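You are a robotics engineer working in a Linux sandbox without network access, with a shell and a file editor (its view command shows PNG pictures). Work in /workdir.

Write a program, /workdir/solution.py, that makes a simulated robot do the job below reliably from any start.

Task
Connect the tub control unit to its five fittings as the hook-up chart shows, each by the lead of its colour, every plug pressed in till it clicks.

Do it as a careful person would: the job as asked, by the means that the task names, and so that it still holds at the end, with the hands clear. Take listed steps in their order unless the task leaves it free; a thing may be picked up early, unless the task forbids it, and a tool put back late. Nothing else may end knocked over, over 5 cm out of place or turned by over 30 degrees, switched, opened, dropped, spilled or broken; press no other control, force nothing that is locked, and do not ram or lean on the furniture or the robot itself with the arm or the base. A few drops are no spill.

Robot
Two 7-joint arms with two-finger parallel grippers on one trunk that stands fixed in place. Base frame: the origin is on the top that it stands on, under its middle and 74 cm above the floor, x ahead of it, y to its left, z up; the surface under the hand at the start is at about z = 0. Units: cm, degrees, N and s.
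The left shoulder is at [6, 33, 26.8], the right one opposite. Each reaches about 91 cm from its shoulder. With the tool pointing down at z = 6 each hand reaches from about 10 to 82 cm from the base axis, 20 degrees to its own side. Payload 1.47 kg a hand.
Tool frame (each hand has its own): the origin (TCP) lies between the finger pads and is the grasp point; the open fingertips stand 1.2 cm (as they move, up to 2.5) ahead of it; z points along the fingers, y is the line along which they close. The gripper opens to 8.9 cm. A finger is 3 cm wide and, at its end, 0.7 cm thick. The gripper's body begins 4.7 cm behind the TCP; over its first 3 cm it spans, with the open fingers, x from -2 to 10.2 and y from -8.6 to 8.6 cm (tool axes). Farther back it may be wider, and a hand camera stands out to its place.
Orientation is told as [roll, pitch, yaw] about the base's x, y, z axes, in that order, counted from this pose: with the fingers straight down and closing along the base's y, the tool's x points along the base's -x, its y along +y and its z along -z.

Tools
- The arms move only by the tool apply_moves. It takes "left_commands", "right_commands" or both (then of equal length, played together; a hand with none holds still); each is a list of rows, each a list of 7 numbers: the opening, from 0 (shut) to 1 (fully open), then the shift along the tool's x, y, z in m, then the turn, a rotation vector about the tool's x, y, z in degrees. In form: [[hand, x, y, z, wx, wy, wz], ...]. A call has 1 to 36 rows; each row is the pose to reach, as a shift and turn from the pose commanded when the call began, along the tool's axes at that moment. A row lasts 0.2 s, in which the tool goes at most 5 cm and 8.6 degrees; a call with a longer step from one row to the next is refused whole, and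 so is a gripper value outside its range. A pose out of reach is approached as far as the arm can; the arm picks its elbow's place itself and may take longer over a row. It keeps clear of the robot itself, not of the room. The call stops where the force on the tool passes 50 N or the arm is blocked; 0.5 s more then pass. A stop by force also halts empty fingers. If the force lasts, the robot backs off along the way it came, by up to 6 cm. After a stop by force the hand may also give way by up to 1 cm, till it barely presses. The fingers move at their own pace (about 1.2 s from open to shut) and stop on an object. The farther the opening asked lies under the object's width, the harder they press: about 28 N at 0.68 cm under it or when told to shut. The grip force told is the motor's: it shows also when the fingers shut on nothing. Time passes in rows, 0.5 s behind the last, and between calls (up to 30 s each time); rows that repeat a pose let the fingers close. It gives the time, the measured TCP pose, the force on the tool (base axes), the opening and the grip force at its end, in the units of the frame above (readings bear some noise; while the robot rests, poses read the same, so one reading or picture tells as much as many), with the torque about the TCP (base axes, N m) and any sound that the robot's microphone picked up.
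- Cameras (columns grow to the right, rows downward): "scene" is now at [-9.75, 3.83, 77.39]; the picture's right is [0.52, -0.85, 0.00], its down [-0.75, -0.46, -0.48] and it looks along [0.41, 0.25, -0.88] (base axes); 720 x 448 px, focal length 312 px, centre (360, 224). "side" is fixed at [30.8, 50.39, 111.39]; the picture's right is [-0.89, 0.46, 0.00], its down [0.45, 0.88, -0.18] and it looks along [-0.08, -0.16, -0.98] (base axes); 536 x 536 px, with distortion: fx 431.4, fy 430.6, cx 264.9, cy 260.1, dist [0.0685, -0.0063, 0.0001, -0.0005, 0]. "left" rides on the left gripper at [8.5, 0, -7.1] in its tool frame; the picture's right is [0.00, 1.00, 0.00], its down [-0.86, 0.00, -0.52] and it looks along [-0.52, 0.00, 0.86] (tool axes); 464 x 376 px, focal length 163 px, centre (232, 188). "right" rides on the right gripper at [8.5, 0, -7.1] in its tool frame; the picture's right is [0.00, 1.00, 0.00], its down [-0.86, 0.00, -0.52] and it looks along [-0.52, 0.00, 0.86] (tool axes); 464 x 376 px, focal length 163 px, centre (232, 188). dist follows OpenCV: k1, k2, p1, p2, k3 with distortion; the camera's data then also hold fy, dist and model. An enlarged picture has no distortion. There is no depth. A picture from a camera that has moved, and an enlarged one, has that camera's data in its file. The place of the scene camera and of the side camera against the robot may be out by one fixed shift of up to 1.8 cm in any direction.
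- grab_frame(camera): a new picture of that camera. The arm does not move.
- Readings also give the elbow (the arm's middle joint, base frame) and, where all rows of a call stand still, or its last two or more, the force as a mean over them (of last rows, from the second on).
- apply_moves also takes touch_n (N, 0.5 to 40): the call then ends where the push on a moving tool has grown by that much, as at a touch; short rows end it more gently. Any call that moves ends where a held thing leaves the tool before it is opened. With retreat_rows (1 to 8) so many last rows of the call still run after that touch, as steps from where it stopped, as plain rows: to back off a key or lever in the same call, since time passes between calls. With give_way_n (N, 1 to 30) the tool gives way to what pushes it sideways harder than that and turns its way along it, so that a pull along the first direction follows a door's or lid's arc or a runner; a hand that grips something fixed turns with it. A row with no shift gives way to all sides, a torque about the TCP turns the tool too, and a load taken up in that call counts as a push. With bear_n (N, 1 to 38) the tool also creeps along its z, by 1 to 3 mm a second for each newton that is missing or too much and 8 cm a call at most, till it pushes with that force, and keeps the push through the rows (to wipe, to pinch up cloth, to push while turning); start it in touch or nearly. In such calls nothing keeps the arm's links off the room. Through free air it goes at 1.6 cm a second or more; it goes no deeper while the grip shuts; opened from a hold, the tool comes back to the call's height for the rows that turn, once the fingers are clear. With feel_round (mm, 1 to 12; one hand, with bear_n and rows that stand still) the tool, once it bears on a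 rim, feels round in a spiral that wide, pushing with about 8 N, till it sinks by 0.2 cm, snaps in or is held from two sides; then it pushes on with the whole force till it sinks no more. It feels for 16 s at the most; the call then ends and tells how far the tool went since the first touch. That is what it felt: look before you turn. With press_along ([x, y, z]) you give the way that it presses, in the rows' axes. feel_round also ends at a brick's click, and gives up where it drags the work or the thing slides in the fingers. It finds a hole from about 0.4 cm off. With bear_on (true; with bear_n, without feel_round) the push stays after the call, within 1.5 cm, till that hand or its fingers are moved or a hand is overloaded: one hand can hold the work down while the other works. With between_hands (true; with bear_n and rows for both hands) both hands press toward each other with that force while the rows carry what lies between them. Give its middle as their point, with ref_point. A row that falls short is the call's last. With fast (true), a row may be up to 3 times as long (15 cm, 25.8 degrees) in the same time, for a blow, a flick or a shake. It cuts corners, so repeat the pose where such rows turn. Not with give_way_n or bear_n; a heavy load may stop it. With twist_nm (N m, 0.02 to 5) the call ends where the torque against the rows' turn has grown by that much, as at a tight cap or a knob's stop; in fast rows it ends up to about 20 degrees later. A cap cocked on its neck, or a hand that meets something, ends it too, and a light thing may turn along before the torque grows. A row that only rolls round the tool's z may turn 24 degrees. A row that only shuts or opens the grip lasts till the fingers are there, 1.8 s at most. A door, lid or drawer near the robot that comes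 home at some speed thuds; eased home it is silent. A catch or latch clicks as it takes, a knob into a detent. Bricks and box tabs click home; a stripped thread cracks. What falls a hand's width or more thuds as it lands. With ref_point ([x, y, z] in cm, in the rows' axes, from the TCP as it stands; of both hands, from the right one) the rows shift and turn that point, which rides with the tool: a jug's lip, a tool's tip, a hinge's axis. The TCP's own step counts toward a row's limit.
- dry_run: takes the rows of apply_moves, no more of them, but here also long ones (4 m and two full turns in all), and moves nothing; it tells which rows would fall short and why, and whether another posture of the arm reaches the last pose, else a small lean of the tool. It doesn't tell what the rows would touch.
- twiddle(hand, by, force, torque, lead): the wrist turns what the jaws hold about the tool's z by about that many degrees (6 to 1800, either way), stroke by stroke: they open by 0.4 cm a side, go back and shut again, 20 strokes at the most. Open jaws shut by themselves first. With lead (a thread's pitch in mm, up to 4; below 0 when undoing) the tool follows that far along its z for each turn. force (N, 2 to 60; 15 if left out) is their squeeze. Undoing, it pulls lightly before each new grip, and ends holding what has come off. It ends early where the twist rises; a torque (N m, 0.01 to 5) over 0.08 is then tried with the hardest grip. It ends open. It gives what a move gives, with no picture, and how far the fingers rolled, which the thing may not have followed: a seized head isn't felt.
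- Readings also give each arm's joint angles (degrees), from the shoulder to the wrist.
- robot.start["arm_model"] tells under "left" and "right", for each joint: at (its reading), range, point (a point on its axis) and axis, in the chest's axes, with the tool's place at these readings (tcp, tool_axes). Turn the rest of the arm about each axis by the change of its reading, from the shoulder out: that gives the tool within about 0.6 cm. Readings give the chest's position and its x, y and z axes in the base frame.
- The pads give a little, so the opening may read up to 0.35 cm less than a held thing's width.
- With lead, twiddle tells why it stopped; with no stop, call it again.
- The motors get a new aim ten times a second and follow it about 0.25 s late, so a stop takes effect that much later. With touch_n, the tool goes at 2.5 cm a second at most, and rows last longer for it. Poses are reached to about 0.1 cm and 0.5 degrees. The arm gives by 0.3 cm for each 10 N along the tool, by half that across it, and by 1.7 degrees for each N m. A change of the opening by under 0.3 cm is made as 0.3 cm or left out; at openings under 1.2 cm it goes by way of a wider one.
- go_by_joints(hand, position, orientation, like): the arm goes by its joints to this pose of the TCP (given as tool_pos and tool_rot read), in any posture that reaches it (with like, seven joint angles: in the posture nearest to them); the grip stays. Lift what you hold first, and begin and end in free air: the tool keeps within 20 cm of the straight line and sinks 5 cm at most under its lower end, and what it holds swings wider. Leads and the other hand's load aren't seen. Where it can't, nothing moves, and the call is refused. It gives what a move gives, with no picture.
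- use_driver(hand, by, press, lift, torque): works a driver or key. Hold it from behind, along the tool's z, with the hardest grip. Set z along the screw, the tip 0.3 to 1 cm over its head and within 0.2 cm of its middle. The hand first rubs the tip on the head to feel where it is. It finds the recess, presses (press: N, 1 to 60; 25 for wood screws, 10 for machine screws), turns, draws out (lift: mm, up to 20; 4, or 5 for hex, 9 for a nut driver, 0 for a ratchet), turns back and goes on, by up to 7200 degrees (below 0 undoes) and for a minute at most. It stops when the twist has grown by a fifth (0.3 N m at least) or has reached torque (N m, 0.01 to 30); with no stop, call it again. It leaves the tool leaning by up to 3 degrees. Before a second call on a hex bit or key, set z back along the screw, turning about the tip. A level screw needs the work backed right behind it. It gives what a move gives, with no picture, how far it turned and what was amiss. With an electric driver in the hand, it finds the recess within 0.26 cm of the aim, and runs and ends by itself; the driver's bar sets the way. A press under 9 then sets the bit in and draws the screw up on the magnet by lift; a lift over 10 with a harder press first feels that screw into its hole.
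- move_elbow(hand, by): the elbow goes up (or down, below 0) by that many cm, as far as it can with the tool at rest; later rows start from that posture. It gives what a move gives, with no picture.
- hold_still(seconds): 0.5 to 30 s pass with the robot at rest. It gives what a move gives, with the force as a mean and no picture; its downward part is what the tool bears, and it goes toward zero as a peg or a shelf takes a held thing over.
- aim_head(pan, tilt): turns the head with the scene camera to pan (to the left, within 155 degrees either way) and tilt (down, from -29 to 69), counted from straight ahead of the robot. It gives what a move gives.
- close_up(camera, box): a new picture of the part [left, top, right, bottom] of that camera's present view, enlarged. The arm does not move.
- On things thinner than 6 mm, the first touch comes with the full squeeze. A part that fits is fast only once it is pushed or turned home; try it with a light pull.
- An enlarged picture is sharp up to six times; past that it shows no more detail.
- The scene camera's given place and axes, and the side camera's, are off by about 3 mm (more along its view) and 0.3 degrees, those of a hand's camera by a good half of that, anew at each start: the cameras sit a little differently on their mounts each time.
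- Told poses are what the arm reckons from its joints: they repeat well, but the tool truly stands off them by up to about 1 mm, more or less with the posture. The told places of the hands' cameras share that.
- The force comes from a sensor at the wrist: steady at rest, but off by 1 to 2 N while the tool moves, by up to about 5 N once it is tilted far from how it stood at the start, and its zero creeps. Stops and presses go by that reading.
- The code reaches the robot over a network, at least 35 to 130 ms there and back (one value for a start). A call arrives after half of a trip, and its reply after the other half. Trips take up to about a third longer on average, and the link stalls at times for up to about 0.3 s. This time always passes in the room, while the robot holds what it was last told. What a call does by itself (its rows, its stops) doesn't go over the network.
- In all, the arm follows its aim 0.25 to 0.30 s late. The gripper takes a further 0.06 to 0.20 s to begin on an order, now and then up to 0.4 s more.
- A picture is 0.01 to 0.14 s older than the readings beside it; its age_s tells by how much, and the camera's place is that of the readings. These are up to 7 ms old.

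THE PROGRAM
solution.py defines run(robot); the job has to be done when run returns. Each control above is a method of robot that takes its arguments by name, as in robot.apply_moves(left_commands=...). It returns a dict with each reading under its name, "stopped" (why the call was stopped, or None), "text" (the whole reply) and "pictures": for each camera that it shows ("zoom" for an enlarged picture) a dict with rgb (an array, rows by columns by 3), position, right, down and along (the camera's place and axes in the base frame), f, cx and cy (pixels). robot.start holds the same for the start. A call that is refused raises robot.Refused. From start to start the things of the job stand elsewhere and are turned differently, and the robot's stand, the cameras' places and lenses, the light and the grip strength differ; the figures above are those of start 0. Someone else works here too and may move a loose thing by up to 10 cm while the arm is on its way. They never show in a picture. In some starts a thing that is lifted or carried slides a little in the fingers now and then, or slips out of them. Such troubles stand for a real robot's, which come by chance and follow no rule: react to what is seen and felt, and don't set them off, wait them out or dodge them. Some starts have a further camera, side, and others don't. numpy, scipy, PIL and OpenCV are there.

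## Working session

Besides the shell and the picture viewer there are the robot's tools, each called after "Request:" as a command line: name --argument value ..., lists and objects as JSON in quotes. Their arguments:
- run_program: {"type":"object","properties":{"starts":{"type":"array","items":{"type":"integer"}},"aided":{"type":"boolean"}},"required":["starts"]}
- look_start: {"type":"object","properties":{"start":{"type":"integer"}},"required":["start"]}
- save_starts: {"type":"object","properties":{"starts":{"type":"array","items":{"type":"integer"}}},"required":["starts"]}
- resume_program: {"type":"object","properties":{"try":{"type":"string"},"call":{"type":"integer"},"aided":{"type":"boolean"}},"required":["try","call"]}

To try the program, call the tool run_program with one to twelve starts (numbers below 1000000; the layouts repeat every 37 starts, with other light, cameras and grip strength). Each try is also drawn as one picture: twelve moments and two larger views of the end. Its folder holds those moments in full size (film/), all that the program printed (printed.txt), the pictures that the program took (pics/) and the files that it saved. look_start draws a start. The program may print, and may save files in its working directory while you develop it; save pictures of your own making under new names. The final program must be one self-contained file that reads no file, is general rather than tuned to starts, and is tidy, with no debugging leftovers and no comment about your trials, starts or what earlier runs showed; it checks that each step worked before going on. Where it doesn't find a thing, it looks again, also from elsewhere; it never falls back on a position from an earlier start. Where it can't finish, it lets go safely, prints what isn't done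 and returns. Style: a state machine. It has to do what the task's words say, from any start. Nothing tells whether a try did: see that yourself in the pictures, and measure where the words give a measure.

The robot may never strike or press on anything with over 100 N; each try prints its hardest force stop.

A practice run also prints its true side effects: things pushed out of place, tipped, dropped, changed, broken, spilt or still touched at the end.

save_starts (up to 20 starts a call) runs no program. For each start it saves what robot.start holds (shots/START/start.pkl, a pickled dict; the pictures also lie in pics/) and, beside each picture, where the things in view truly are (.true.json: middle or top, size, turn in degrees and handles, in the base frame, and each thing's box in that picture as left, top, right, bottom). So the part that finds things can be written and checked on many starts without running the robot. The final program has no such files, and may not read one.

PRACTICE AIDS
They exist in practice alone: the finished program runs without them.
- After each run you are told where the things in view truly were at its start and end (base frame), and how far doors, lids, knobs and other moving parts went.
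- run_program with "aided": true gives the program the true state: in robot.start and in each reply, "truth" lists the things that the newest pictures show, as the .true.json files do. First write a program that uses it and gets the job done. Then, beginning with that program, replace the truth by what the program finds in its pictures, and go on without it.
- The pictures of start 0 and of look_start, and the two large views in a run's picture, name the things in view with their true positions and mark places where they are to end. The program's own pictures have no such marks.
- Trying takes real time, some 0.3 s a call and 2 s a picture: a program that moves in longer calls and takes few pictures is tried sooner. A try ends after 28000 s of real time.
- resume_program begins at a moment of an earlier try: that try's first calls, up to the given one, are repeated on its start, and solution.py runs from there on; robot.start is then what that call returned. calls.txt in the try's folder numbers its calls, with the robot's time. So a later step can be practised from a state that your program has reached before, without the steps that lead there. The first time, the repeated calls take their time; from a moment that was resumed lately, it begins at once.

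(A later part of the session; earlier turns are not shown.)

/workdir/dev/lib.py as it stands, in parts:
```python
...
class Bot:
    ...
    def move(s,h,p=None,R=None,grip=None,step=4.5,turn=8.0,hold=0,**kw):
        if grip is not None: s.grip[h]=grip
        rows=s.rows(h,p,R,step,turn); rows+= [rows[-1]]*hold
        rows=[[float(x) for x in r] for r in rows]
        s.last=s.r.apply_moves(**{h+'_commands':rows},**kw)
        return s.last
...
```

View /workdir/runs/042_start706586/film.png

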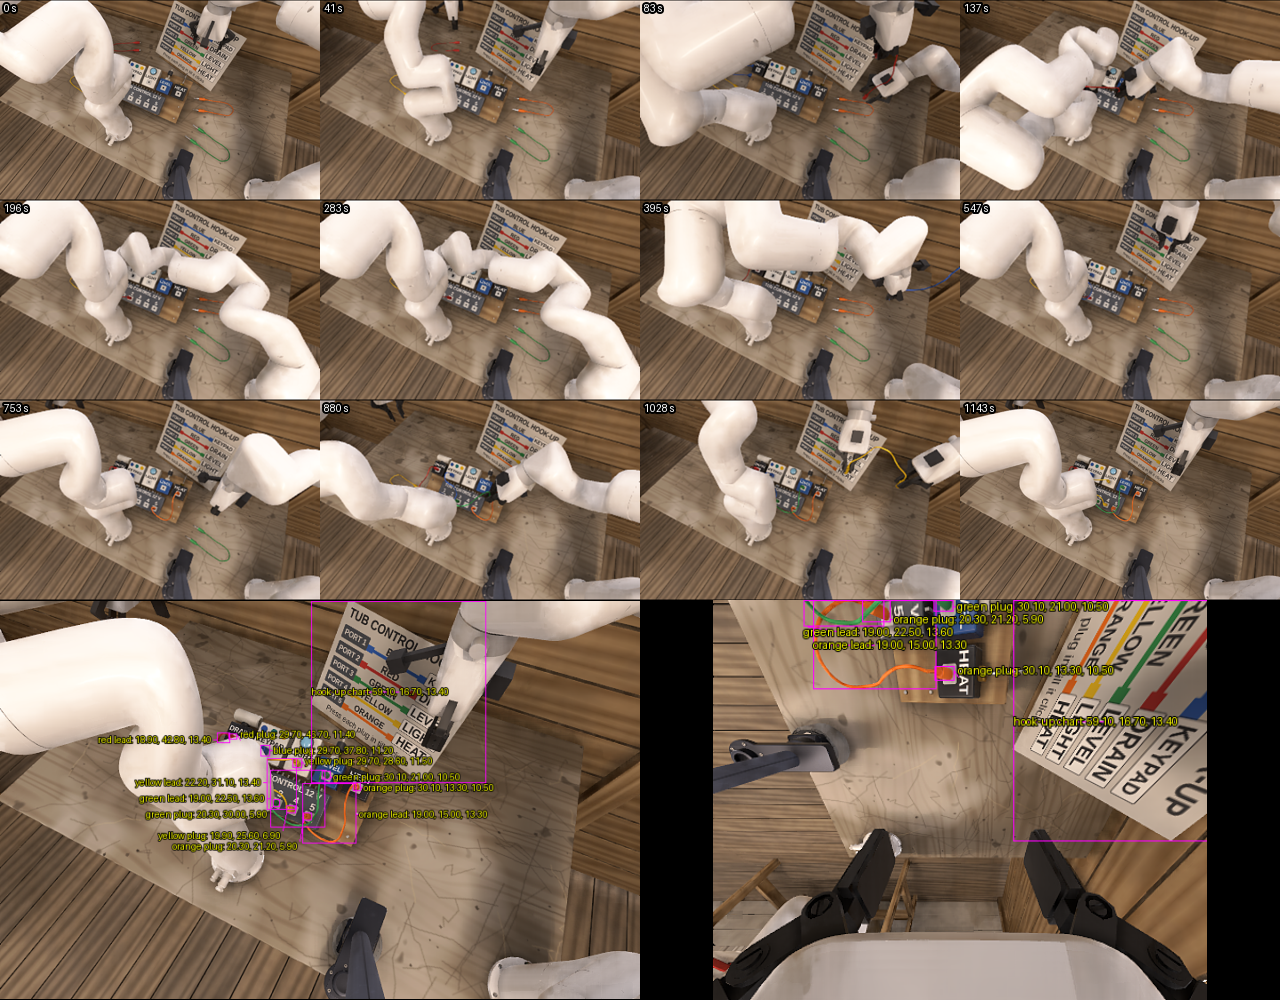

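```bash
cd /workdir; ls runs/042_start706586 runs/042_start706586/film; ls runs/042_start706586/pics | wc -l; head -5 runs/042_start706586/calls.txt; grep -v "close_up\|grab_frame" runs/042_start706586/calls.txt | cut -c1-60 | awk '{printf "%s; ", $0}' | sed 's/apply_moves/mv/g; s/  */ /g' | cut -c1-7000; grep -il "leant" runs/042_*/calls.txt
```

```text
runs/042_start706586:
calls.txt
film
film.png
pics
printed.txt
solution.py

runs/042_start706586/film:
00_0s.png
01_41s.png
02_83s.png
03_137s.png
04_196s.png
05_283s.png
06_395s.png
07_547s.png
08_753s.png
09_880s.png
10_1028s.png
11_1143s.png
304
1 3.4 s apply_moves
2 3.5 s grab_frame
3 4.1 s close_up
4 4.2 s close_up
5 8.6 s apply_moves
1 3.4 s mv; 5 8.6 s mv; 8 10.9 s mv; 11 13.9 s mv; 12 16.5 s mv; 15 21.0 s mv; 18 24.6 s mv; 21 28.7 s mv; 24 33.0 s go_by_joints; 25 34.4 s go_by_joints; 27 35.1 s dry_run; 28 39.1 s mv; 30 41.2 s mv; 32 43.5 s mv; 33 45.7 s mv; 34 47.3 s mv; 35 53.9 s mv; 36 56.5 s go_by_joints; 37 62.6 s mv; 38 69.0 s mv; 39 72.6 s mv; 44 77.4 s mv; 49 78.6 s dry_run; 50 81.2 s mv; 51 83.0 s mv; 52 84.8 s mv; 54 90.6 s mv; 55 92.2 s mv; 56 93.8 s mv; 57 95.0 s move_elbow; 58 105.7 s hold_still; 59 108.5 s mv; 60 112.1 s mv; 65 116.9 s mv; 70 118.2 s dry_run; 71 120.4 s mv; 72 122.2 s mv; 73 124.0 s mv; 75 127.6 s mv; 76 128.5 s move_elbow; 77 129.4 s move_elbow; 78 132.4 s mv; 79 133.3 s move_elbow; 80 134.2 s move_elbow; 81 137.1 s mv; 84 140.9 s mv; 85 142.4 s mv; 86 144.0 s mv; 87 145.8 s mv; 88 147.0 s hold_still; 89 148.2 s mv; 90 149.4 s mv; 91 150.7 s mv; 92 151.9 s mv; 93 153.1 s mv; 94 154.3 s mv; 95 155.7 s mv; 96 165.7 s mv; 97 169.7 s mv; 98 171.6 s go_by_joints; 99 173.6 s mv; 100 176.2 s mv; 101 178.0 s mv; 103 180.9 s mv; 104 182.3 s mv; 105 183.9 s mv; 106 185.7 s mv; 107 186.8 s hold_still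; 108 193.7 s mv; 109 194.8 s hold_still; 110 196.1 s mv; 111 197.3 s mv; 112 198.6 s mv; 113 199.8 s mv; 114 201.1 s mv; 115 202.3 s mv; 116 203.5 s mv; 117 204.7 s mv; 118 205.9 s mv; 119 207.1 s mv; 120 208.3 s mv; 121 209.6 s mv; 122 210.8 s mv; 123 212.0 s mv; 124 213.2 s mv; 125 214.4 s mv; 126 215.6 s mv; 127 216.9 s mv; 128 218.1 s mv; 129 219.8 s mv; 130 221.0 s mv; 131 223.0 s mv; 132 224.1 s hold_still; 133 225.9 s mv; 134 227.1 s hold_still; 135 228.3 s mv; 137 231.2 s mv; 138 232.6 s mv; 139 234.3 s mv; 140 236.1 s mv; 141 237.2 s hold_still; 142 254.4 s mv; 143 255.5 s hold_still; 144 256.7 s mv; 145 257.9 s mv; 146 259.2 s mv; 147 260.4 s mv; 148 261.6 s mv; 149 262.8 s mv; 150 264.0 s mv; 151 265.2 s mv; 152 266.5 s mv; 153 267.7 s mv; 154 268.9 s mv; 155 270.1 s mv; 156 271.3 s mv; 157 272.5 s mv; 158 274.4 s mv; 159 275.6 s mv; 160 277.6 s mv; 161 279.2 s mv; 163 281.0 s mv; 164 283.4 s mv; 165 284.9 s mv; 166 286.5 s mv; 167 288.4 s mv; 168 289.5 s hold_still; 169 290.7 s mv; 170 291.9 s mv; 171 293.1 s mv; 172 294.4 s mv; 173 295.6 s mv; 174 296.8 s mv; 175 298.0 s mv; 176 299.2 s mv; 177 300.4 s mv; 178 301.7 s mv; 179 302.9 s mv; 180 304.1 s mv; 181 305.3 s mv; 182 306.5 s mv; 183 307.7 s mv; 184 308.9 s mv; 185 310.2 s mv; 186 311.4 s mv; 187 312.6 s mv; 188 313.8 s mv; 189 315.6 s mv; 190 324.0 s mv; 191 325.1 s hold_still; 192 328.4 s mv; 193 330.9 s go_by_joints; 194 332.8 s mv; 196 335.4 s go_by_joints; 197 337.4 s go_by_joints; 199 338.2 s dry_run; 200 342.0 s mv; 202 344.1 s mv; 204 346.1 s mv; 205 348.3 s mv; 206 349.9 s mv; 207 356.0 s mv; 208 358.6 s go_by_joints; 209 364.6 s mv; 210 371.0 s mv; 211 374.6 s mv; 216 379.4 s mv; 221 380.9 s dry_run; 222 384.1 s mv; 223 385.9 s mv; 224 387.7 s mv; 226 393.5 s mv; 227 395.1 s mv; 228 396.7 s mv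; 229 398.2 s move_elbow; 230 408.8 s hold_still; 231 411.6 s mv; 232 415.2 s mv; 237 421.8 s hold_still; 242 426.7 s mv; 247 428.2 s dry_run; 248 430.4 s mv; 249 432.2 s mv; 250 434.0 s mv; 252 437.6 s mv; 253 438.5 s move_elbow; 254 439.4 s move_elbow; 255 442.6 s mv; 256 443.6 s move_elbow; 257 444.5 s move_elbow; 258 446.9 s mv; 261 450.4 s mv; 262 451.8 s mv; 263 453.4 s mv; 264 455.4 s mv; 265 456.5 s hold_still; 266 457.7 s mv; 267 459.0 s mv; 268 460.2 s mv; 269 461.4 s mv; 270 462.6 s mv; 271 463.9 s mv; 272 465.1 s mv; 273 466.5 s mv; 274 476.3 s mv; 275 479.5 s mv; 276 481.8 s go_by_joints; 277 483.8 s mv; 278 486.9 s mv; 279 488.7 s mv; 280 490.3 s mv; 282 493.2 s mv; 283 494.7 s mv; 284 496.3 s mv; 285 498.0 s mv; 286 499.1 s hold_still; 287 516.3 s mv; 288 517.4 s hold_still; 289 518.6 s mv; 290 519.8 s mv; 291 521.0 s mv; 292 522.2 s mv; 293 523.5 s mv; 294 524.7 s mv; 295 525.9 s mv; 296 527.1 s mv; 297 528.3 s mv; 298 529.5 s mv; 299 530.8 s mv; 300 532.0 s mv; 301 533.6 s mv; 302 542.5 s mv; 303 546.6 s mv; 304 549.1 s go_by_joints; 305 550.9 s mv; 307 553.6 s go_by_joints; 308 555.5 s go_by_joints; 311 557.4 s dry_run; 312 561.2 s mv; 314 563.3 s mv; 316 565.5 s mv; 317 567.7 s mv; 318 569.4 s mv; 319 575.4 s mv; 320 580.4 s mv; 321 585.6 s mv; 322 588.9 s go_by_joints; 323 592.9 s mv; 328 597.7 s mv; 333 599.1 s dry_run; 334 601.3 s mv; 335 603.1 s mv; 336 605.0 s mv; 338 608.9 s mv; 339 612.3 s mv; 340 614.0 s mv; 341 615.6 s mv; 342 616.5 s move_elbow; 343 627.1 s hold_still; 344 630.9 s mv; 349 635.8 s mv; 354 637.2 s dry_run; 355 640.6 s mv; 356 642.4 s mv; 357 644.2 s mv; 359 647.8 s mv; 360 648.7 s move_elbow; 361 649.6 s move_elbow; 362 651.6 s mv; 363 652.5 s move_elbow; 364 653.5 s move_elbow; 365 656.5 s mv; 368 660.5 s mv; 369 661.9 s mv; 370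 663.5 s mv; 371 665.3 s mv; 372 666.4 s hold_still; 373 667.6 s mv; 374 668.8 s mv; 375 670.0 s mv; 376 671.3 s mv; 377 672.5 s mv; 378 673.7 s mv; 379 674.9 s mv; 380 676.1 s mv; 381 677.4 s mv; 382 678.6 s mv; 383 679.8 s mv; 384 681.0 s mv; 385 682.2 s mv; 386 683.6 s mv; 387 693.7 s mv; 388 697.9 s mv; 389 700.6 s go_by_joints; 390 702.4 s mv; 391 704.2 s mv; 392 705.4 s mv; 394 708.6 s mv; 395 710.1 s mv; 396 711.7 s mv; 397 714.7 s mv; 398 715.9 s hold_still; 399 717.1 s mv; 400 718.3 s mv; 401 719.5 s mv; 402 720.7 s mv; 403 721.9 s mv; 404 723.1 s mv; 405 724.3 s mv; 406 725.6 s mv; 407 726.8 s mv; 408 728.6 s mv; 409 737.2 s mv; 410 740.2 s mv; 411 742.8 s go_by_joints; 412 744.7 s mv; 414 747.4 s go_by_joints; 415 748.6 s go_by_joints; 418 750.1 s dry_run; 419 752.5 s mv; 421 754.7 s mv; 423 757.0 s mv; 424 759.2 s mv; 425 760.8 s mv; 426 767.0 s mv; 427 774.1 s mv; 428 777.3 s go_by_joints; 429 781.3 s mv; 434 786.1 s mv; 439 787.4 s dry_run; 440 789.6 s mv; 441 791.4 s mv; 442 793.2 s mv; 444 797.1 s mv; 445 800.5 s mv; 446 802.2 s mv; 447 803.8 s mv; 448 804.7 s move_elbow; 449 815.3 s hold_still; 450 819.1 s mv; 455 823.9 s mv; 460 825.2 s dry_run; 461 828.0 s mv; 462 829.9 s mv; 463 831.7 s mv; 465 835.1 s mv; 466 836.0 s move_elbow; 467 836.9 s move_elbow; 468 839.5 s mv; 469 840.4 s move_elbow; 470 841.4 s move_elbow; 471 843.8 s mv; 474 847.2 s mv; 475 848.6 s mv; 476 850.3 s mv; 477 852.9 s mv; 478 854.0 s hold_still; 479 855.2 s mv; 480 856.5 s mv; 481 857.7 s mv; 482 858.9 s mv; 483 860.1 s mv; 484 861.3 s mv; 485 862.5 s mv; 486 863.8 s mv; 487 865.0 s mv; 488 866.4 s mv; 489 876.3 s mv; 490 879.9 s mv; 491 882.6 s go_by_joints; 492 884.6 s mv; 493 888.0 s mv; 494 889.3 s mv; 496 892.3 s mv; 497 893.7 s mv; 498 895.3 s mv; 499 897.8 s mv; 500 898.9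 s hold_still; 501 900.1 s mv; 502 901.3 s mv; 503 902.5 s mv; 504 903.8 s mv; 505 905.0 s mv; 506 906.2 s mv; 507 907.4 s mv; 508 908.6 s mv; 509 909.8 s mv; 510 911.0 s mv; 511 912.3 s mv; 512 913.5 s mv; 513 914.7 s mv; 514 916.5 s mv; 515 924.6 s mv; 516 926.4 s mv; 517 928.9 s go_by_joints; 518 930.9 s mv; 520 933.6 s go_by_joints; 521 934.8 s go_by_joints; 523 936.0 s dry_run; 524 939.3 s mv; 526 941.5 s mv; 528 944.1 s mv; 529 946.3 s mv; 530 947.9 s mv; 531 954.1 s mv; 532
```

```bash
cd /workdir && cmp solution.py old/final_a.py && echo same && wc -l solution.py && ls && grep -n "open(\|import \|truth\|print(" solution.py
```

```text
same
1430 solution.py
dev
old
pics
runs
shots
solution.py
start0
10:import time
11:from collections import Counter
12:from contextlib import suppress
14:import cv2
15:import numpy as np
16:from numpy.lib.stride_tricks import sliding_window_view
17:from scipy.optimize import least_squares, linear_sum_assignment, minimize
18:from scipy.spatial.transform import Rotation
841:                print(f'Setback in "{state}": {trouble}')
854:            print(f'Not done: the {colour} lead from port {port} to {fitting}.')
856:            print('All five leads are plugged in.' if self.rows else 'Not done: the board or the chart was not made out.')
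```

Request:
run_program --starts '[356955,981584,273434,258002,635429,27541,482167,387026,585401,717714,615322,77678]'

```text
start 356955: the program ran to its end; ended at 1119 s after 610 calls; force stops 0; side effects: none; picture: runs/043_start356955/film.png
truly, at the start (base frame, cm): red lead middle [49.0, 60.1, 0.3]; red plug middle [41.3, 53.0, 0.7], turned 151.0 degrees; red plug middle [47.3, 49.7, 0.7], turned 151.0 degrees; blue lead middle [35.0, 73.6, 0.3]; blue plug middle [31.3, 63.7, 0.8], turned 179.0 degrees; blue plug middle [38.1, 63.4, 0.8], turned 178.0 degrees; yellow lead middle [29.7, 62.4, 0.3]; yellow plug middle [28.7, 55.1, 0.7], turned 162.0 degrees; yellow plug middle [35.1, 53.0, 0.7], turned 161.0 degrees; green lead middle [24.8, -13.9, 0.5]; green plug middle [19.9, -2.4, 0.7], turned 9.0 degrees; green plug middle [26.7, -3.8, 0.7], turned 12.0 degrees; orange lead middle [32.9, -14.0, 0.4]; orange plug middle [33.8, -3.4, 0.8], turned -26.0 degrees; orange plug middle [40.3, -4.5, 0.8], turned -23.0 degrees; hook-up chart middle [59.3, 22.1, 13.4], turned -81.0 degrees
truly, at the end (base frame, cm): red lead middle [19.0, 42.2, 14.7]; red plug middle [29.7, 46.7, 11.4], turned -135.0 degrees; red plug middle [19.9, 34.4, 6.9], turned -40.0 degrees; blue lead middle [19.5, 37.0, 16.2]; blue plug middle [29.8, 37.8, 11.3], turned -179.0 degrees; blue plug middle [19.9, 38.8, 6.7], turned 0.0 degrees; yellow lead middle [22.3, 28.9, 10.4]; yellow plug middle [19.9, 25.6, 6.9], turned -13.0 degrees; yellow plug middle [29.6, 28.8, 11.4], turned -96.0 degrees; green lead middle [20.8, 24.3, 9.9]; green plug middle [30.1, 21.0, 10.5], turned -102.0 degrees; green plug middle [20.3, 30.0, 6.0], turned -166.0 degrees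; orange lead middle [18.9, 14.9, 12.8]; orange plug middle [30.1, 13.3, 10.5], turned 47.0 degrees; orange plug middle [20.3, 21.2, 6.0], turned -20.0 degrees; hook-up chart middle [59.3, 22.1, 13.4], turned -81.0 degrees
Setback in "pick": stopped in row 8 (left hand): the held thing left the tool; the commanded pose is now the measured one
Setback in "take": the plug hangs awkwardly
Setback in "take": the plug hangs awkwardly
Setback in "take": the plug hangs awkwardly
All five leads are plugged in.

start 981584: the program ran to its end; ended at 1029 s after 539 calls; force stops 0; side effects: none; picture: runs/043_start981584/film.png
truly, at the start (base frame, cm): red lead middle [42.0, 64.2, 0.3]; red plug middle [39.1, 53.7, 0.7], turned -168.0 degrees; red plug middle [45.7, 55.1, 0.7], turned -168.0 degrees; blue lead middle [35.7, 71.0, 0.3]; blue plug middle [31.5, 61.3, 0.8], turned 175.0 degrees; blue plug middle [38.3, 60.7, 0.8], turned 175.0 degrees; yellow lead middle [17.5, 61.8, 0.3]; yellow plug middle [9.0, 55.6, 0.7], turned 145.0 degrees; yellow plug middle [14.6, 51.7, 0.7], turned 145.0 degrees; green lead middle [12.0, -6.9, 0.3]; green plug middle [12.0, 4.6, 0.8], turned -17.0 degrees; green plug middle [18.5, 2.6, 0.8], turned -17.0 degrees; orange lead middle [29.1, -7.1, 0.3]; orange plug middle [23.7, 2.9, 0.8], turned 11.0 degrees; orange plug middle [30.4, 4.2, 0.8], turned 11.0 degrees; hook-up chart middle [62.3, 21.8, 13.4], turned -99.0 degrees
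truly, at the end (base frame, cm): red lead middle [19.8, 43.8, 12.5]; red plug middle [29.7, 46.7, 11.5], turned -142.0 degrees; red plug middle [19.9, 34.4, 7.0], turned -69.0 degrees; blue lead middle [25.5, 41.7, 14.1]; blue plug middle [20.0, 38.8, 6.8], turned 0.0 degrees; blue plug middle [29.8, 37.8, 11.2], turned 180.0 degrees; yellow lead middle [22.5, 31.0, 12.6]; yellow plug middle [19.9, 25.6, 6.9], turned -29.0 degrees; yellow plug middle [29.7, 28.8, 11.6], turned -113.0 degrees; green lead middle [19.0, 22.5, 13.3]; green plug middle [30.1, 21.0, 10.5], turned 86.0 degrees; green plug middle [20.3, 30.0, 5.9], turned 2.0 degrees; orange lead middle [19.0, 14.9, 12.7]; orange plug middle [30.1, 13.3, 10.5], turned 48.0 degrees; orange plug middle [20.3, 21.2, 6.0], turned -21.0 degrees
All five leads are plugged in.

start 273434: the program ran to its end; ended at 1032 s after 564 calls; force stops 0; side effects: none; picture: runs/043_start273434/film.png
truly, at the start (base frame, cm): red lead middle [53.9, 68.5, 0.3]; red plug middle [49.0, 59.2, 0.7], turned 170.0 degrees; red plug middle [55.7, 58.1, 0.7], turned 170.0 degrees; blue lead middle [32.0, 66.5, 0.3]; blue plug middle [29.9, 56.1, 0.8], turned -173.0 degrees; blue plug middle [36.7, 56.9, 0.8], turned -173.0 degrees; yellow lead middle [8.9, 68.0, 0.3]; yellow plug middle [11.3, 57.8, 0.7], turned -148.0 degrees; yellow plug middle [17.0, 61.4, 0.7], turned -148.0 degrees; green lead middle [16.5, -7.0, 0.3]; green plug middle [18.4, 4.3, 0.8], turned -27.0 degrees; green plug middle [24.4, 1.2, 0.8], turned -27.0 degrees; orange lead middle [33.9, -11.3, 0.3]; orange plug middle [31.5, -0.2, 0.8], turned -5.0 degrees; orange plug middle [38.2, -0.7, 0.8], turned -5.0 degrees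; hook-up chart middle [55.2, 27.0, 13.4], turned -95.0 degrees
truly, at the end (base frame, cm): red lead middle [24.7, 41.6, 11.1]; red plug middle [19.8, 34.4, 6.9], turned -55.0 degrees; red plug middle [29.7, 46.7, 11.4], turned -161.0 degrees; blue lead middle [19.6, 36.2, 15.8]; blue plug middle [29.8, 37.7, 11.3], turned -180.0 degrees; blue plug middle [20.0, 38.8, 6.7], turned 0.0 degrees; yellow lead middle [19.5, 26.1, 16.8]; yellow plug middle [29.7, 28.8, 11.5], turned -88.0 degrees; yellow plug middle [19.9, 25.6, 7.0], turned -22.0 degrees; green lead middle [19.0, 22.5, 13.5]; green plug middle [30.1, 21.0, 10.6], turned 88.0 degrees; green plug middle [20.3, 30.0, 6.0], turned 1.0 degrees; orange lead middle [18.6, 16.2, 14.3]; orange plug middle [20.3, 21.2, 6.0], turned -44.0 degrees; orange plug middle [30.1, 13.3, 10.5], turned 158.0 degrees; hook-up chart middle [55.2, 27.0, 13.4], turned -95.0 degrees
Setback in "take": the plug hangs awkwardly
All five leads are plugged in.

start 258002: the program ran to its end; ended at 1021 s after 576 calls; force stops 0; side effects: none; picture: runs/043_start258002/film.png
truly, at the start (base frame, cm): red lead middle [53.5, 56.7, 0.3]; red plug middle [52.9, 46.3, 0.7], turned -165.0 degrees; red plug middle [59.4, 48.1, 0.7], turned -165.0 degrees; blue lead middle [36.5, 68.8, 0.3]; blue plug middle [31.3, 59.6, 0.8], turned 169.0 degrees; blue plug middle [37.9, 58.3, 0.8], turned 169.0 degrees; yellow lead middle [21.9, 69.4, 0.3]; yellow plug middle [15.4, 61.2, 0.7], turned 161.0 degrees; yellow plug middle [21.8, 58.9, 0.7], turned 161.0 degrees; green lead middle [10.7, -11.1, 0.3]; green plug middle [10.8, 0.3, 0.8], turned -18.0 degrees; green plug middle [17.3, -1.8, 0.8], turned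 -18.0 degrees; orange lead middle [29.1, -7.7, 0.3]; orange plug middle [32.3, 3.3, 0.8], turned -34.0 degrees; orange plug middle [38.0, -0.5, 0.8], turned -34.0 degrees; hook-up chart middle [56.9, 17.0, 13.4], turned -101.0 degrees
truly, at the end (base frame, cm): red lead middle [23.6, 42.5, 11.4]; red plug middle [19.9, 34.4, 6.9], turned -45.0 degrees; red plug middle [29.7, 46.7, 11.5], turned -168.0 degrees; blue lead middle [25.2, 41.7, 13.1]; blue plug middle [19.9, 38.8, 6.8], turned 0.0 degrees; blue plug middle [29.8, 37.8, 11.3], turned 180.0 degrees; yellow lead middle [22.3, 31.3, 12.9]; yellow plug middle [19.9, 25.6, 6.8], turned -15.0 degrees; yellow plug middle [29.6, 28.7, 11.5], turned -123.0 degrees; green lead middle [20.8, 23.1, 12.7]; green plug middle [20.3, 30.0, 5.9], turned -22.0 degrees; green plug middle [30.1, 21.0, 10.5], turned 87.0 degrees; orange lead middle [18.7, 16.1, 14.2]; orange plug middle [20.3, 21.2, 6.0], turned -46.0 degrees; orange plug middle [30.1, 13.3, 10.5], turned 155.0 degrees; hook-up chart middle [56.9, 17.0, 13.4], turned -101.0 degrees
Setback in "take": the plug hangs awkwardly
Setback in "take": the plug hangs awkwardly
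All five leads are plugged in.

start 635429: the program ran to its end; ended at 1036 s after 548 calls; force stops 0; side effects: none; picture: runs/043_start635429/film.png
truly, at the start (base frame, cm): red lead middle [46.2, 66.7, 0.3]; red plug middle [44.3, 56.4, 0.7], turned -171.0 degrees; red plug middle [51.0, 57.4, 0.7], turned -171.0 degrees; blue lead middle [35.5, 73.5, 0.3]; blue plug middle [31.4, 63.7, 0.8], turned 176.0 degrees; blue plug middle [38.2, 63.2, 0.8], turned 176.0 degrees; yellow lead middle [17.4, 70.7, 0.3]; yellow plug middle [16.9, 60.2, 0.7], turned -164.0 degrees; yellow plug middle [23.4, 62.1, 0.7], turned -164.0 degrees; green lead middle [14.8, -2.1, 0.3]; green plug middle [9.9, 8.3, 0.8], turned 8.0 degrees; green plug middle [16.7, 9.2, 0.8], turned 8.0 degrees; orange lead middle [26.0, -5.9, 0.3]; orange plug middle [27.4, 5.4, 0.8], turned -24.0 degrees; orange plug middle [33.6, 2.6, 0.8], turned -24.0 degrees; hook-up chart middle [58.5, 24.0, 13.4], turned -85.0 degrees
truly, at the end (base frame, cm): red lead middle [19.1, 43.2, 13.8]; red plug middle [29.7, 46.7, 11.4], turned -137.0 degrees; red plug middle [19.9, 34.4, 6.9], turned -45.0 degrees; blue lead middle [19.6, 37.1, 16.3]; blue plug middle [29.7, 37.8, 11.2], turned -180.0 degrees; blue plug middle [20.0, 38.8, 6.8], turned 0.0 degrees; yellow lead middle [19.5, 25.8, 16.7]; yellow plug middle [29.6, 28.8, 11.4], turned -89.0 degrees; yellow plug middle [19.9, 25.6, 6.9], turned -18.0 degrees; green lead middle [19.0, 22.5, 13.4]; green plug middle [30.1, 21.0, 10.5], turned 87.0 degrees; green plug middle [20.3, 30.0, 5.9], turned 1.0 degrees; orange lead middle [19.0, 14.9, 12.8]; orange plug middle [30.1, 13.3, 10.5], turned 28.0 degrees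; orange plug middle [20.3, 21.2, 6.0], turned -7.0 degrees; hook-up chart middle [58.5, 24.0, 13.4], turned -85.0 degrees
All five leads are plugged in.

start 27541: the program ran to its end; ended at 1085 s after 603 calls; force stops 0; side effects: none; picture: runs/043_start27541/film.png
truly, at the start (base frame, cm): red lead middle [43.2, 73.0, 0.3]; red plug middle [41.7, 62.6, 0.7], turned -169.0 degrees; red plug middle [48.4, 63.9, 0.7], turned -169.0 degrees; blue lead middle [32.4, 70.8, 0.3]; blue plug middle [30.6, 60.3, 0.8], turned -171.0 degrees; blue plug middle [37.3, 61.4, 0.8], turned -171.0 degrees; yellow lead middle [27.9, 63.3, 0.3]; yellow plug middle [24.8, 56.6, 0.7], turned 145.0 degrees; yellow plug middle [30.4, 52.7, 0.7], turned 145.0 degrees; green lead middle [22.3, -6.6, 0.3]; green plug middle [13.8, 1.1, 0.8], turned 30.0 degrees; green plug middle [19.7, 4.5, 0.8], turned 30.0 degrees; orange lead middle [30.7, -8.4, 0.4]; orange plug middle [25.9, 1.9, 0.7], turned 11.0 degrees; orange plug middle [32.2, 2.8, 0.7], turned 8.0 degrees
truly, at the end (base frame, cm): red lead middle [24.9, 42.0, 11.0]; red plug middle [19.9, 34.4, 6.9], turned -42.0 degrees; red plug middle [29.6, 46.7, 11.5], turned -172.0 degrees; blue lead middle [19.4, 37.5, 16.2]; blue plug middle [29.7, 37.8, 11.2], turned -180.0 degrees; blue plug middle [20.0, 38.8, 6.7], turned 0.0 degrees; yellow lead middle [21.5, 29.0, 12.2]; yellow plug middle [19.9, 25.6, 6.9], turned -21.0 degrees; yellow plug middle [29.6, 28.8, 11.4], turned -96.0 degrees; green lead middle [19.1, 22.4, 13.1]; green plug middle [30.1, 21.0, 10.5], turned 87.0 degrees; green plug middle [20.3, 30.0, 5.9], turned 2.0 degrees; orange lead middle [19.0, 14.9, 12.4]; orange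 plug middle [30.1, 13.3, 10.5], turned 43.0 degrees; orange plug middle [20.3, 21.2, 6.0], turned -13.0 degrees
Setback in "take": the plug hangs awkwardly
Setback in "take": the plug hangs awkwardly
Setback in "take": the plug hangs awkwardly
All five leads are plugged in.

start 482167: the program ran to its end; ended at 1008 s after 581 calls; force stops 0; side effects: none; picture: runs/043_start482167/film.png
truly, at the start (base frame, cm): red lead middle [48.9, 69.0, 0.3]; red plug middle [46.8, 58.8, 0.7], turned -173.0 degrees; red plug middle [53.5, 59.6, 0.7], turned -173.0 degrees; blue lead middle [35.3, 67.8, 0.3]; blue plug middle [30.8, 58.1, 0.8], turned 174.0 degrees; blue plug middle [37.6, 57.5, 0.8], turned 174.0 degrees; yellow lead middle [14.8, 70.8, 0.3]; yellow plug middle [15.3, 60.3, 0.7], turned -158.0 degrees; yellow plug middle [21.6, 62.8, 0.7], turned -158.0 degrees; green lead middle [11.6, -7.8, 0.3]; green plug middle [15.2, 3.1, 0.8], turned -35.0 degrees; green plug middle [20.7, -0.9, 0.8], turned -35.0 degrees; orange lead middle [36.6, -12.0, 0.3]; orange plug middle [36.1, -0.6, 0.8], turned -14.0 degrees; orange plug middle [42.6, -2.3, 0.8], turned -14.0 degrees; hook-up chart middle [57.4, 31.7, 13.4], turned -75.0 degrees
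truly, at the end (base frame, cm): red lead middle [19.0, 42.4, 14.4]; red plug middle [29.7, 46.7, 11.5], turned -133.0 degrees; red plug middle [19.9, 34.4, 6.8], turned -45.0 degrees; blue lead middle [25.6, 41.6, 13.8]; blue plug middle [20.0, 38.8, 6.7], turned 0.0 degrees; blue plug middle [29.8, 37.8, 11.3], turned -180.0 degrees; yellow lead middle [22.5, 31.3, 12.8]; yellow plug middle [19.9, 25.6, 6.9], turned -18.0 degrees; yellow plug middle [29.6, 28.8, 11.5], turned -127.0 degrees; green lead middle [19.0, 22.5, 13.2]; green plug middle [30.1, 21.0, 10.5], turned 87.0 degrees; green plug middle [20.3, 30.0, 5.9], turned 2.0 degrees; orange lead middle [20.9, 15.8, 10.9]; orange plug middle [20.3, 21.2, 5.9], turned -43.0 degrees; orange plug middle [30.1, 13.3, 10.6], turned 47.0 degrees
Setback in "plug_fitting": the plug did not click
All five leads are plugged in.

start 387026: the program ran to its end; ended at 1038 s after 571 calls; force stops 0; side effects: none; picture: runs/043_start387026/film.png
truly, at the start (base frame, cm): red lead middle [46.1, 72.5, 0.3]; red plug middle [40.9, 63.4, 0.7], turned 169.0 degrees; red plug middle [47.5, 62.1, 0.7], turned 169.0 degrees; blue lead middle [33.6, 66.0, 0.3]; blue plug middle [30.9, 55.8, 0.8], turned -176.0 degrees; blue plug middle [37.7, 56.2, 0.8], turned -176.0 degrees; yellow lead middle [21.3, 67.6, 0.3]; yellow plug middle [15.9, 58.6, 0.7], turned 168.0 degrees; yellow plug middle [22.6, 57.2, 0.7], turned 168.0 degrees; green lead middle [20.4, -9.3, 0.3]; green plug middle [11.0, -2.7, 0.8], turned 38.0 degrees; green plug middle [16.4, 1.4, 0.8], turned 38.0 degrees; orange lead middle [32.6, -12.0, 0.3]; orange plug middle [32.9, -0.6, 0.8], turned -19.0 degrees; orange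 plug middle [39.3, -2.8, 0.8], turned -19.0 degrees
truly, at the end (base frame, cm): red lead middle [19.5, 44.0, 12.7]; red plug middle [29.7, 46.6, 11.4], turned -133.0 degrees; red plug middle [19.9, 34.4, 6.8], turned -47.0 degrees; blue lead middle [19.7, 36.0, 15.8]; blue plug middle [29.7, 37.8, 11.3], turned -180.0 degrees; blue plug middle [20.0, 38.8, 6.7], turned 0.0 degrees; yellow lead middle [19.6, 25.6, 16.8]; yellow plug middle [29.7, 28.8, 11.6], turned -96.0 degrees; yellow plug middle [19.9, 25.6, 6.9], turned -10.0 degrees; green lead middle [20.8, 23.1, 12.7]; green plug middle [20.3, 30.0, 6.0], turned -20.0 degrees; green plug middle [30.1, 21.0, 10.5], turned 83.0 degrees; orange lead middle [21.2, 15.9, 10.5]; orange plug middle [20.3, 21.2, 5.9], turned -44.0 degrees; orange plug middle [30.1, 13.3, 10.5], turned 46.0 degrees
All five leads are plugged in.

start 585401: the program ran to its end; ended at 1046 s after 566 calls; force stops 0; side effects: none; picture: runs/043_start585401/film.png
truly, at the start (base frame, cm): red lead middle [62.0, 57.1, 0.3]; red plug middle [54.0, 50.4, 0.7], turned 149.0 degrees; red plug middle [59.8, 46.9, 0.7], turned 149.0 degrees; blue lead middle [34.2, 70.8, 0.3]; blue plug middle [31.1, 60.7, 0.8], turned -178.0 degrees; blue plug middle [37.9, 60.9, 0.8], turned -178.0 degrees; yellow lead middle [17.9, 56.0, 0.3]; yellow plug middle [9.5, 49.6, 0.7], turned 147.0 degrees; yellow plug middle [15.2, 45.9, 0.7], turned 147.0 degrees; green lead middle [17.7, -7.7, 0.3]; green plug middle [18.1, 3.7, 0.8], turned -19.0 degrees; green plug middle [24.5, 1.4, 0.8], turned -19.0 degrees; orange lead middle [36.3, -8.1, 0.3]; orange plug middle [34.0, 3.0, 0.8], turned -5.0 degrees; orange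 plug middle [40.8, 2.4, 0.8], turned -5.0 degrees; hook-up chart middle [64.3, 20.9, 13.4], turned -84.0 degrees
truly, at the end (base frame, cm): red lead middle [24.7, 42.1, 11.0]; red plug middle [19.8, 34.4, 6.9], turned -45.0 degrees; red plug middle [29.6, 46.7, 11.5], turned -169.0 degrees; blue lead middle [25.5, 41.7, 14.2]; blue plug middle [20.0, 38.8, 6.7], turned 0.0 degrees; blue plug middle [29.8, 37.8, 11.2], turned -180.0 degrees; yellow lead middle [22.3, 31.0, 12.7]; yellow plug middle [19.8, 25.6, 7.0], turned -17.0 degrees; yellow plug middle [29.7, 28.8, 11.4], turned -122.0 degrees; green lead middle [19.0, 22.5, 13.6]; green plug middle [30.1, 21.0, 10.5], turned 89.0 degrees; green plug middle [20.3, 30.0, 5.9], turned 1.0 degrees; orange lead middle [18.7, 16.4, 14.5]; orange plug middle [20.3, 21.2, 5.9], turned -47.0 degrees; orange plug middle [30.1, 13.3, 10.5], turned 156.0 degrees
Setback in "take": the plug hangs awkwardly
All five leads are plugged in.

start 717714: the program ran to its end; ended at 994 s after 586 calls; force stops 0; side effects: none; picture: runs/043_start717714/film.png
truly, at the start (base frame, cm): red lead middle [50.0, 69.4, 0.3]; red plug middle [42.5, 62.1, 0.7], turned 153.0 degrees; red plug middle [48.5, 59.0, 0.7], turned 153.0 degrees; blue lead middle [36.0, 68.0, 0.3]; blue plug middle [30.5, 58.9, 0.8], turned 168.0 degrees; blue plug middle [37.2, 57.5, 0.8], turned 168.0 degrees; yellow lead middle [24.7, 66.5, 0.3]; yellow plug middle [17.7, 58.5, 0.7], turned 158.0 degrees; yellow plug middle [24.0, 56.0, 0.7], turned 158.0 degrees; green lead middle [25.6, -10.9, 0.3]; green plug middle [23.3, 0.4, 0.8], turned -6.0 degrees; green plug middle [30.1, -0.3, 0.8], turned -6.0 degrees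; orange lead middle [40.1, -12.4, 0.3]; orange plug middle [35.4, -2.0, 0.8], turned 7.0 degrees; orange plug middle [42.2, -1.2, 0.8], turned 7.0 degrees; hook-up chart middle [59.6, 19.6, 13.4], turned -100.0 degrees
truly, at the end (base frame, cm): red lead middle [19.2, 43.8, 12.3]; red plug middle [29.7, 46.7, 11.4], turned -136.0 degrees; red plug middle [19.8, 34.5, 6.9], turned -44.0 degrees; blue lead middle [25.3, 41.7, 13.1]; blue plug middle [20.0, 38.8, 6.7], turned 0.0 degrees; blue plug middle [29.7, 37.8, 11.2], turned -180.0 degrees; yellow lead middle [22.4, 31.3, 12.7]; yellow plug middle [19.9, 25.6, 6.9], turned -16.0 degrees; yellow plug middle [29.7, 28.8, 11.5], turned -123.0 degrees; green lead middle [19.1, 22.6, 13.5]; green plug middle [30.1, 21.0, 10.5], turned 83.0 degrees; green plug middle [20.3, 30.0, 6.0], turned 7.0 degrees; orange lead middle [19.0, 14.9, 13.1]; orange plug middle [30.1, 13.3, 10.5], turned 42.0 degrees; orange plug middle [20.3, 21.2, 6.0], turned -13.0 degrees; hook-up chart middle [59.6, 19.6, 13.4], turned -100.0 degrees
Setback in "take": the plug hangs awkwardly
All five leads are plugged in.

start 615322: the program ran to its end; ended at 1022 s after 579 calls; force stops 0; side effects: none; picture: runs/043_start615322/film.png
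truly, at the start (base frame, cm): red lead middle [44.1, 68.5, 0.3]; red plug middle [39.0, 59.3, 0.7], turned 171.0 degrees; red plug middle [45.9, 58.2, 0.8], turned 170.0 degrees; blue lead middle [44.1, 58.5, 0.3]; blue plug middle [43.0, 48.0, 0.8], turned -167.0 degrees; blue plug middle [49.6, 49.5, 0.8], turned -167.0 degrees; yellow lead middle [11.4, 64.9, 0.3]; yellow plug middle [6.9, 55.4, 0.7], turned 174.0 degrees; yellow plug middle [13.7, 54.7, 0.7], turned 174.0 degrees; green lead middle [10.6, -6.3, 0.3]; green plug middle [10.0, 5.1, 0.8], turned -14.0 degrees; green plug middle [16.5, 3.5, 0.8], turned -14.0 degrees; orange lead middle [33.1, -10.5, 0.3]; orange plug middle [31.4, 0.8, 0.8], turned -9.0 degrees; orange plug middle [38.1, -0.3, 0.8], turned -9.0 degrees; hook-up chart middle [57.2, 18.5, 13.4], turned -78.0 degrees
truly, at the end (base frame, cm): red lead middle [24.9, 41.9, 11.0]; red plug middle [19.9, 34.4, 7.0], turned -46.0 degrees; red plug middle [29.7, 46.7, 11.4], turned -168.0 degrees; blue lead middle [19.6, 36.9, 16.2]; blue plug middle [29.8, 37.8, 11.3], turned -180.0 degrees; blue plug middle [20.0, 38.8, 6.7], turned 0.0 degrees; yellow lead middle [22.4, 31.2, 13.2]; yellow plug middle [19.9, 25.6, 6.9], turned -20.0 degrees; yellow plug middle [29.7, 28.8, 11.5], turned -121.0 degrees; green lead middle [21.4, 23.5, 12.5]; green plug middle [20.3, 30.0, 5.9], turned -18.0 degrees; green plug middle [30.1, 21.0, 10.5], turned 82.0 degrees; orange lead middle [18.7, 16.2, 14.5]; orange plug middle [20.3, 21.2, 5.9], turned -47.0 degrees; orange plug middle [30.1, 13.3, 10.5], turned 158.0 degrees; hook-up chart middle [57.2, 18.5, 13.4], turned -78.0 degrees
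Setback in "take": the plug hangs awkwardly
All five leads are plugged in.

start 77678: the program ran to its end; ended at 1326 s after 688 calls; force stops 0; side effects: none; picture: runs/043_start77678/film.png
truly, at the start (base frame, cm): red lead middle [47.5, 70.4, 0.3]; red plug middle [43.4, 60.7, 0.7], turned 176.0 degrees; red plug middle [50.2, 60.3, 0.7], turned 176.0 degrees; blue lead middle [35.0, 65.4, 0.3]; blue plug middle [30.5, 55.8, 0.8], turned 174.0 degrees; blue plug middle [37.2, 55.0, 0.8], turned 174.0 degrees; yellow lead middle [21.3, 68.4, 0.3]; yellow plug middle [17.1, 58.8, 0.7], turned 175.0 degrees; yellow plug middle [23.9, 58.2, 0.7], turned 175.0 degrees; green lead middle [11.8, -1.9, 0.3]; green plug middle [9.8, 9.4, 0.8], turned -7.0 degrees; green plug middle [16.6, 8.5, 0.8], turned -7.0 degrees; orange lead middle [47.2, -7.8, 0.3]; orange plug middle [39.6, 0.7, 0.8], turned 24.0 degrees; orange plug middle [45.8, 3.5, 0.8], turned 24.0 degrees; hook-up chart middle [57.4, 32.0, 13.4], turned -107.0 degrees
truly, at the end (base frame, cm): red lead middle [24.8, 42.0, 11.0]; red plug middle [19.9, 34.4, 7.0], turned -41.0 degrees; red plug middle [29.7, 46.7, 11.5], turned -174.0 degrees; blue lead middle [25.7, 41.6, 13.7]; blue plug middle [20.0, 38.8, 6.8], turned 1.0 degrees; blue plug middle [29.8, 37.8, 11.2], turned -180.0 degrees; yellow lead middle [22.6, 31.2, 13.0]; yellow plug middle [19.9, 25.6, 6.9], turned -10.0 degrees; yellow plug middle [29.7, 28.7, 11.5], turned -131.0 degrees; green lead middle [19.0, 22.4, 13.0]; green plug middle [30.1, 21.0, 10.5], turned 90.0 degrees; green plug middle [20.3, 30.0, 6.0], turned 1.0 degrees; orange lead middle [19.2, 14.8, 12.5]; orange plug middle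 [20.3, 21.2, 5.9], turned -148.0 degrees; orange plug middle [30.1, 13.3, 10.6], turned -177.0 degrees
Setback in "plug_fitting": the plug did not click
Setback in "take": the plug hangs awkwardly
All five leads are plugged in.
```

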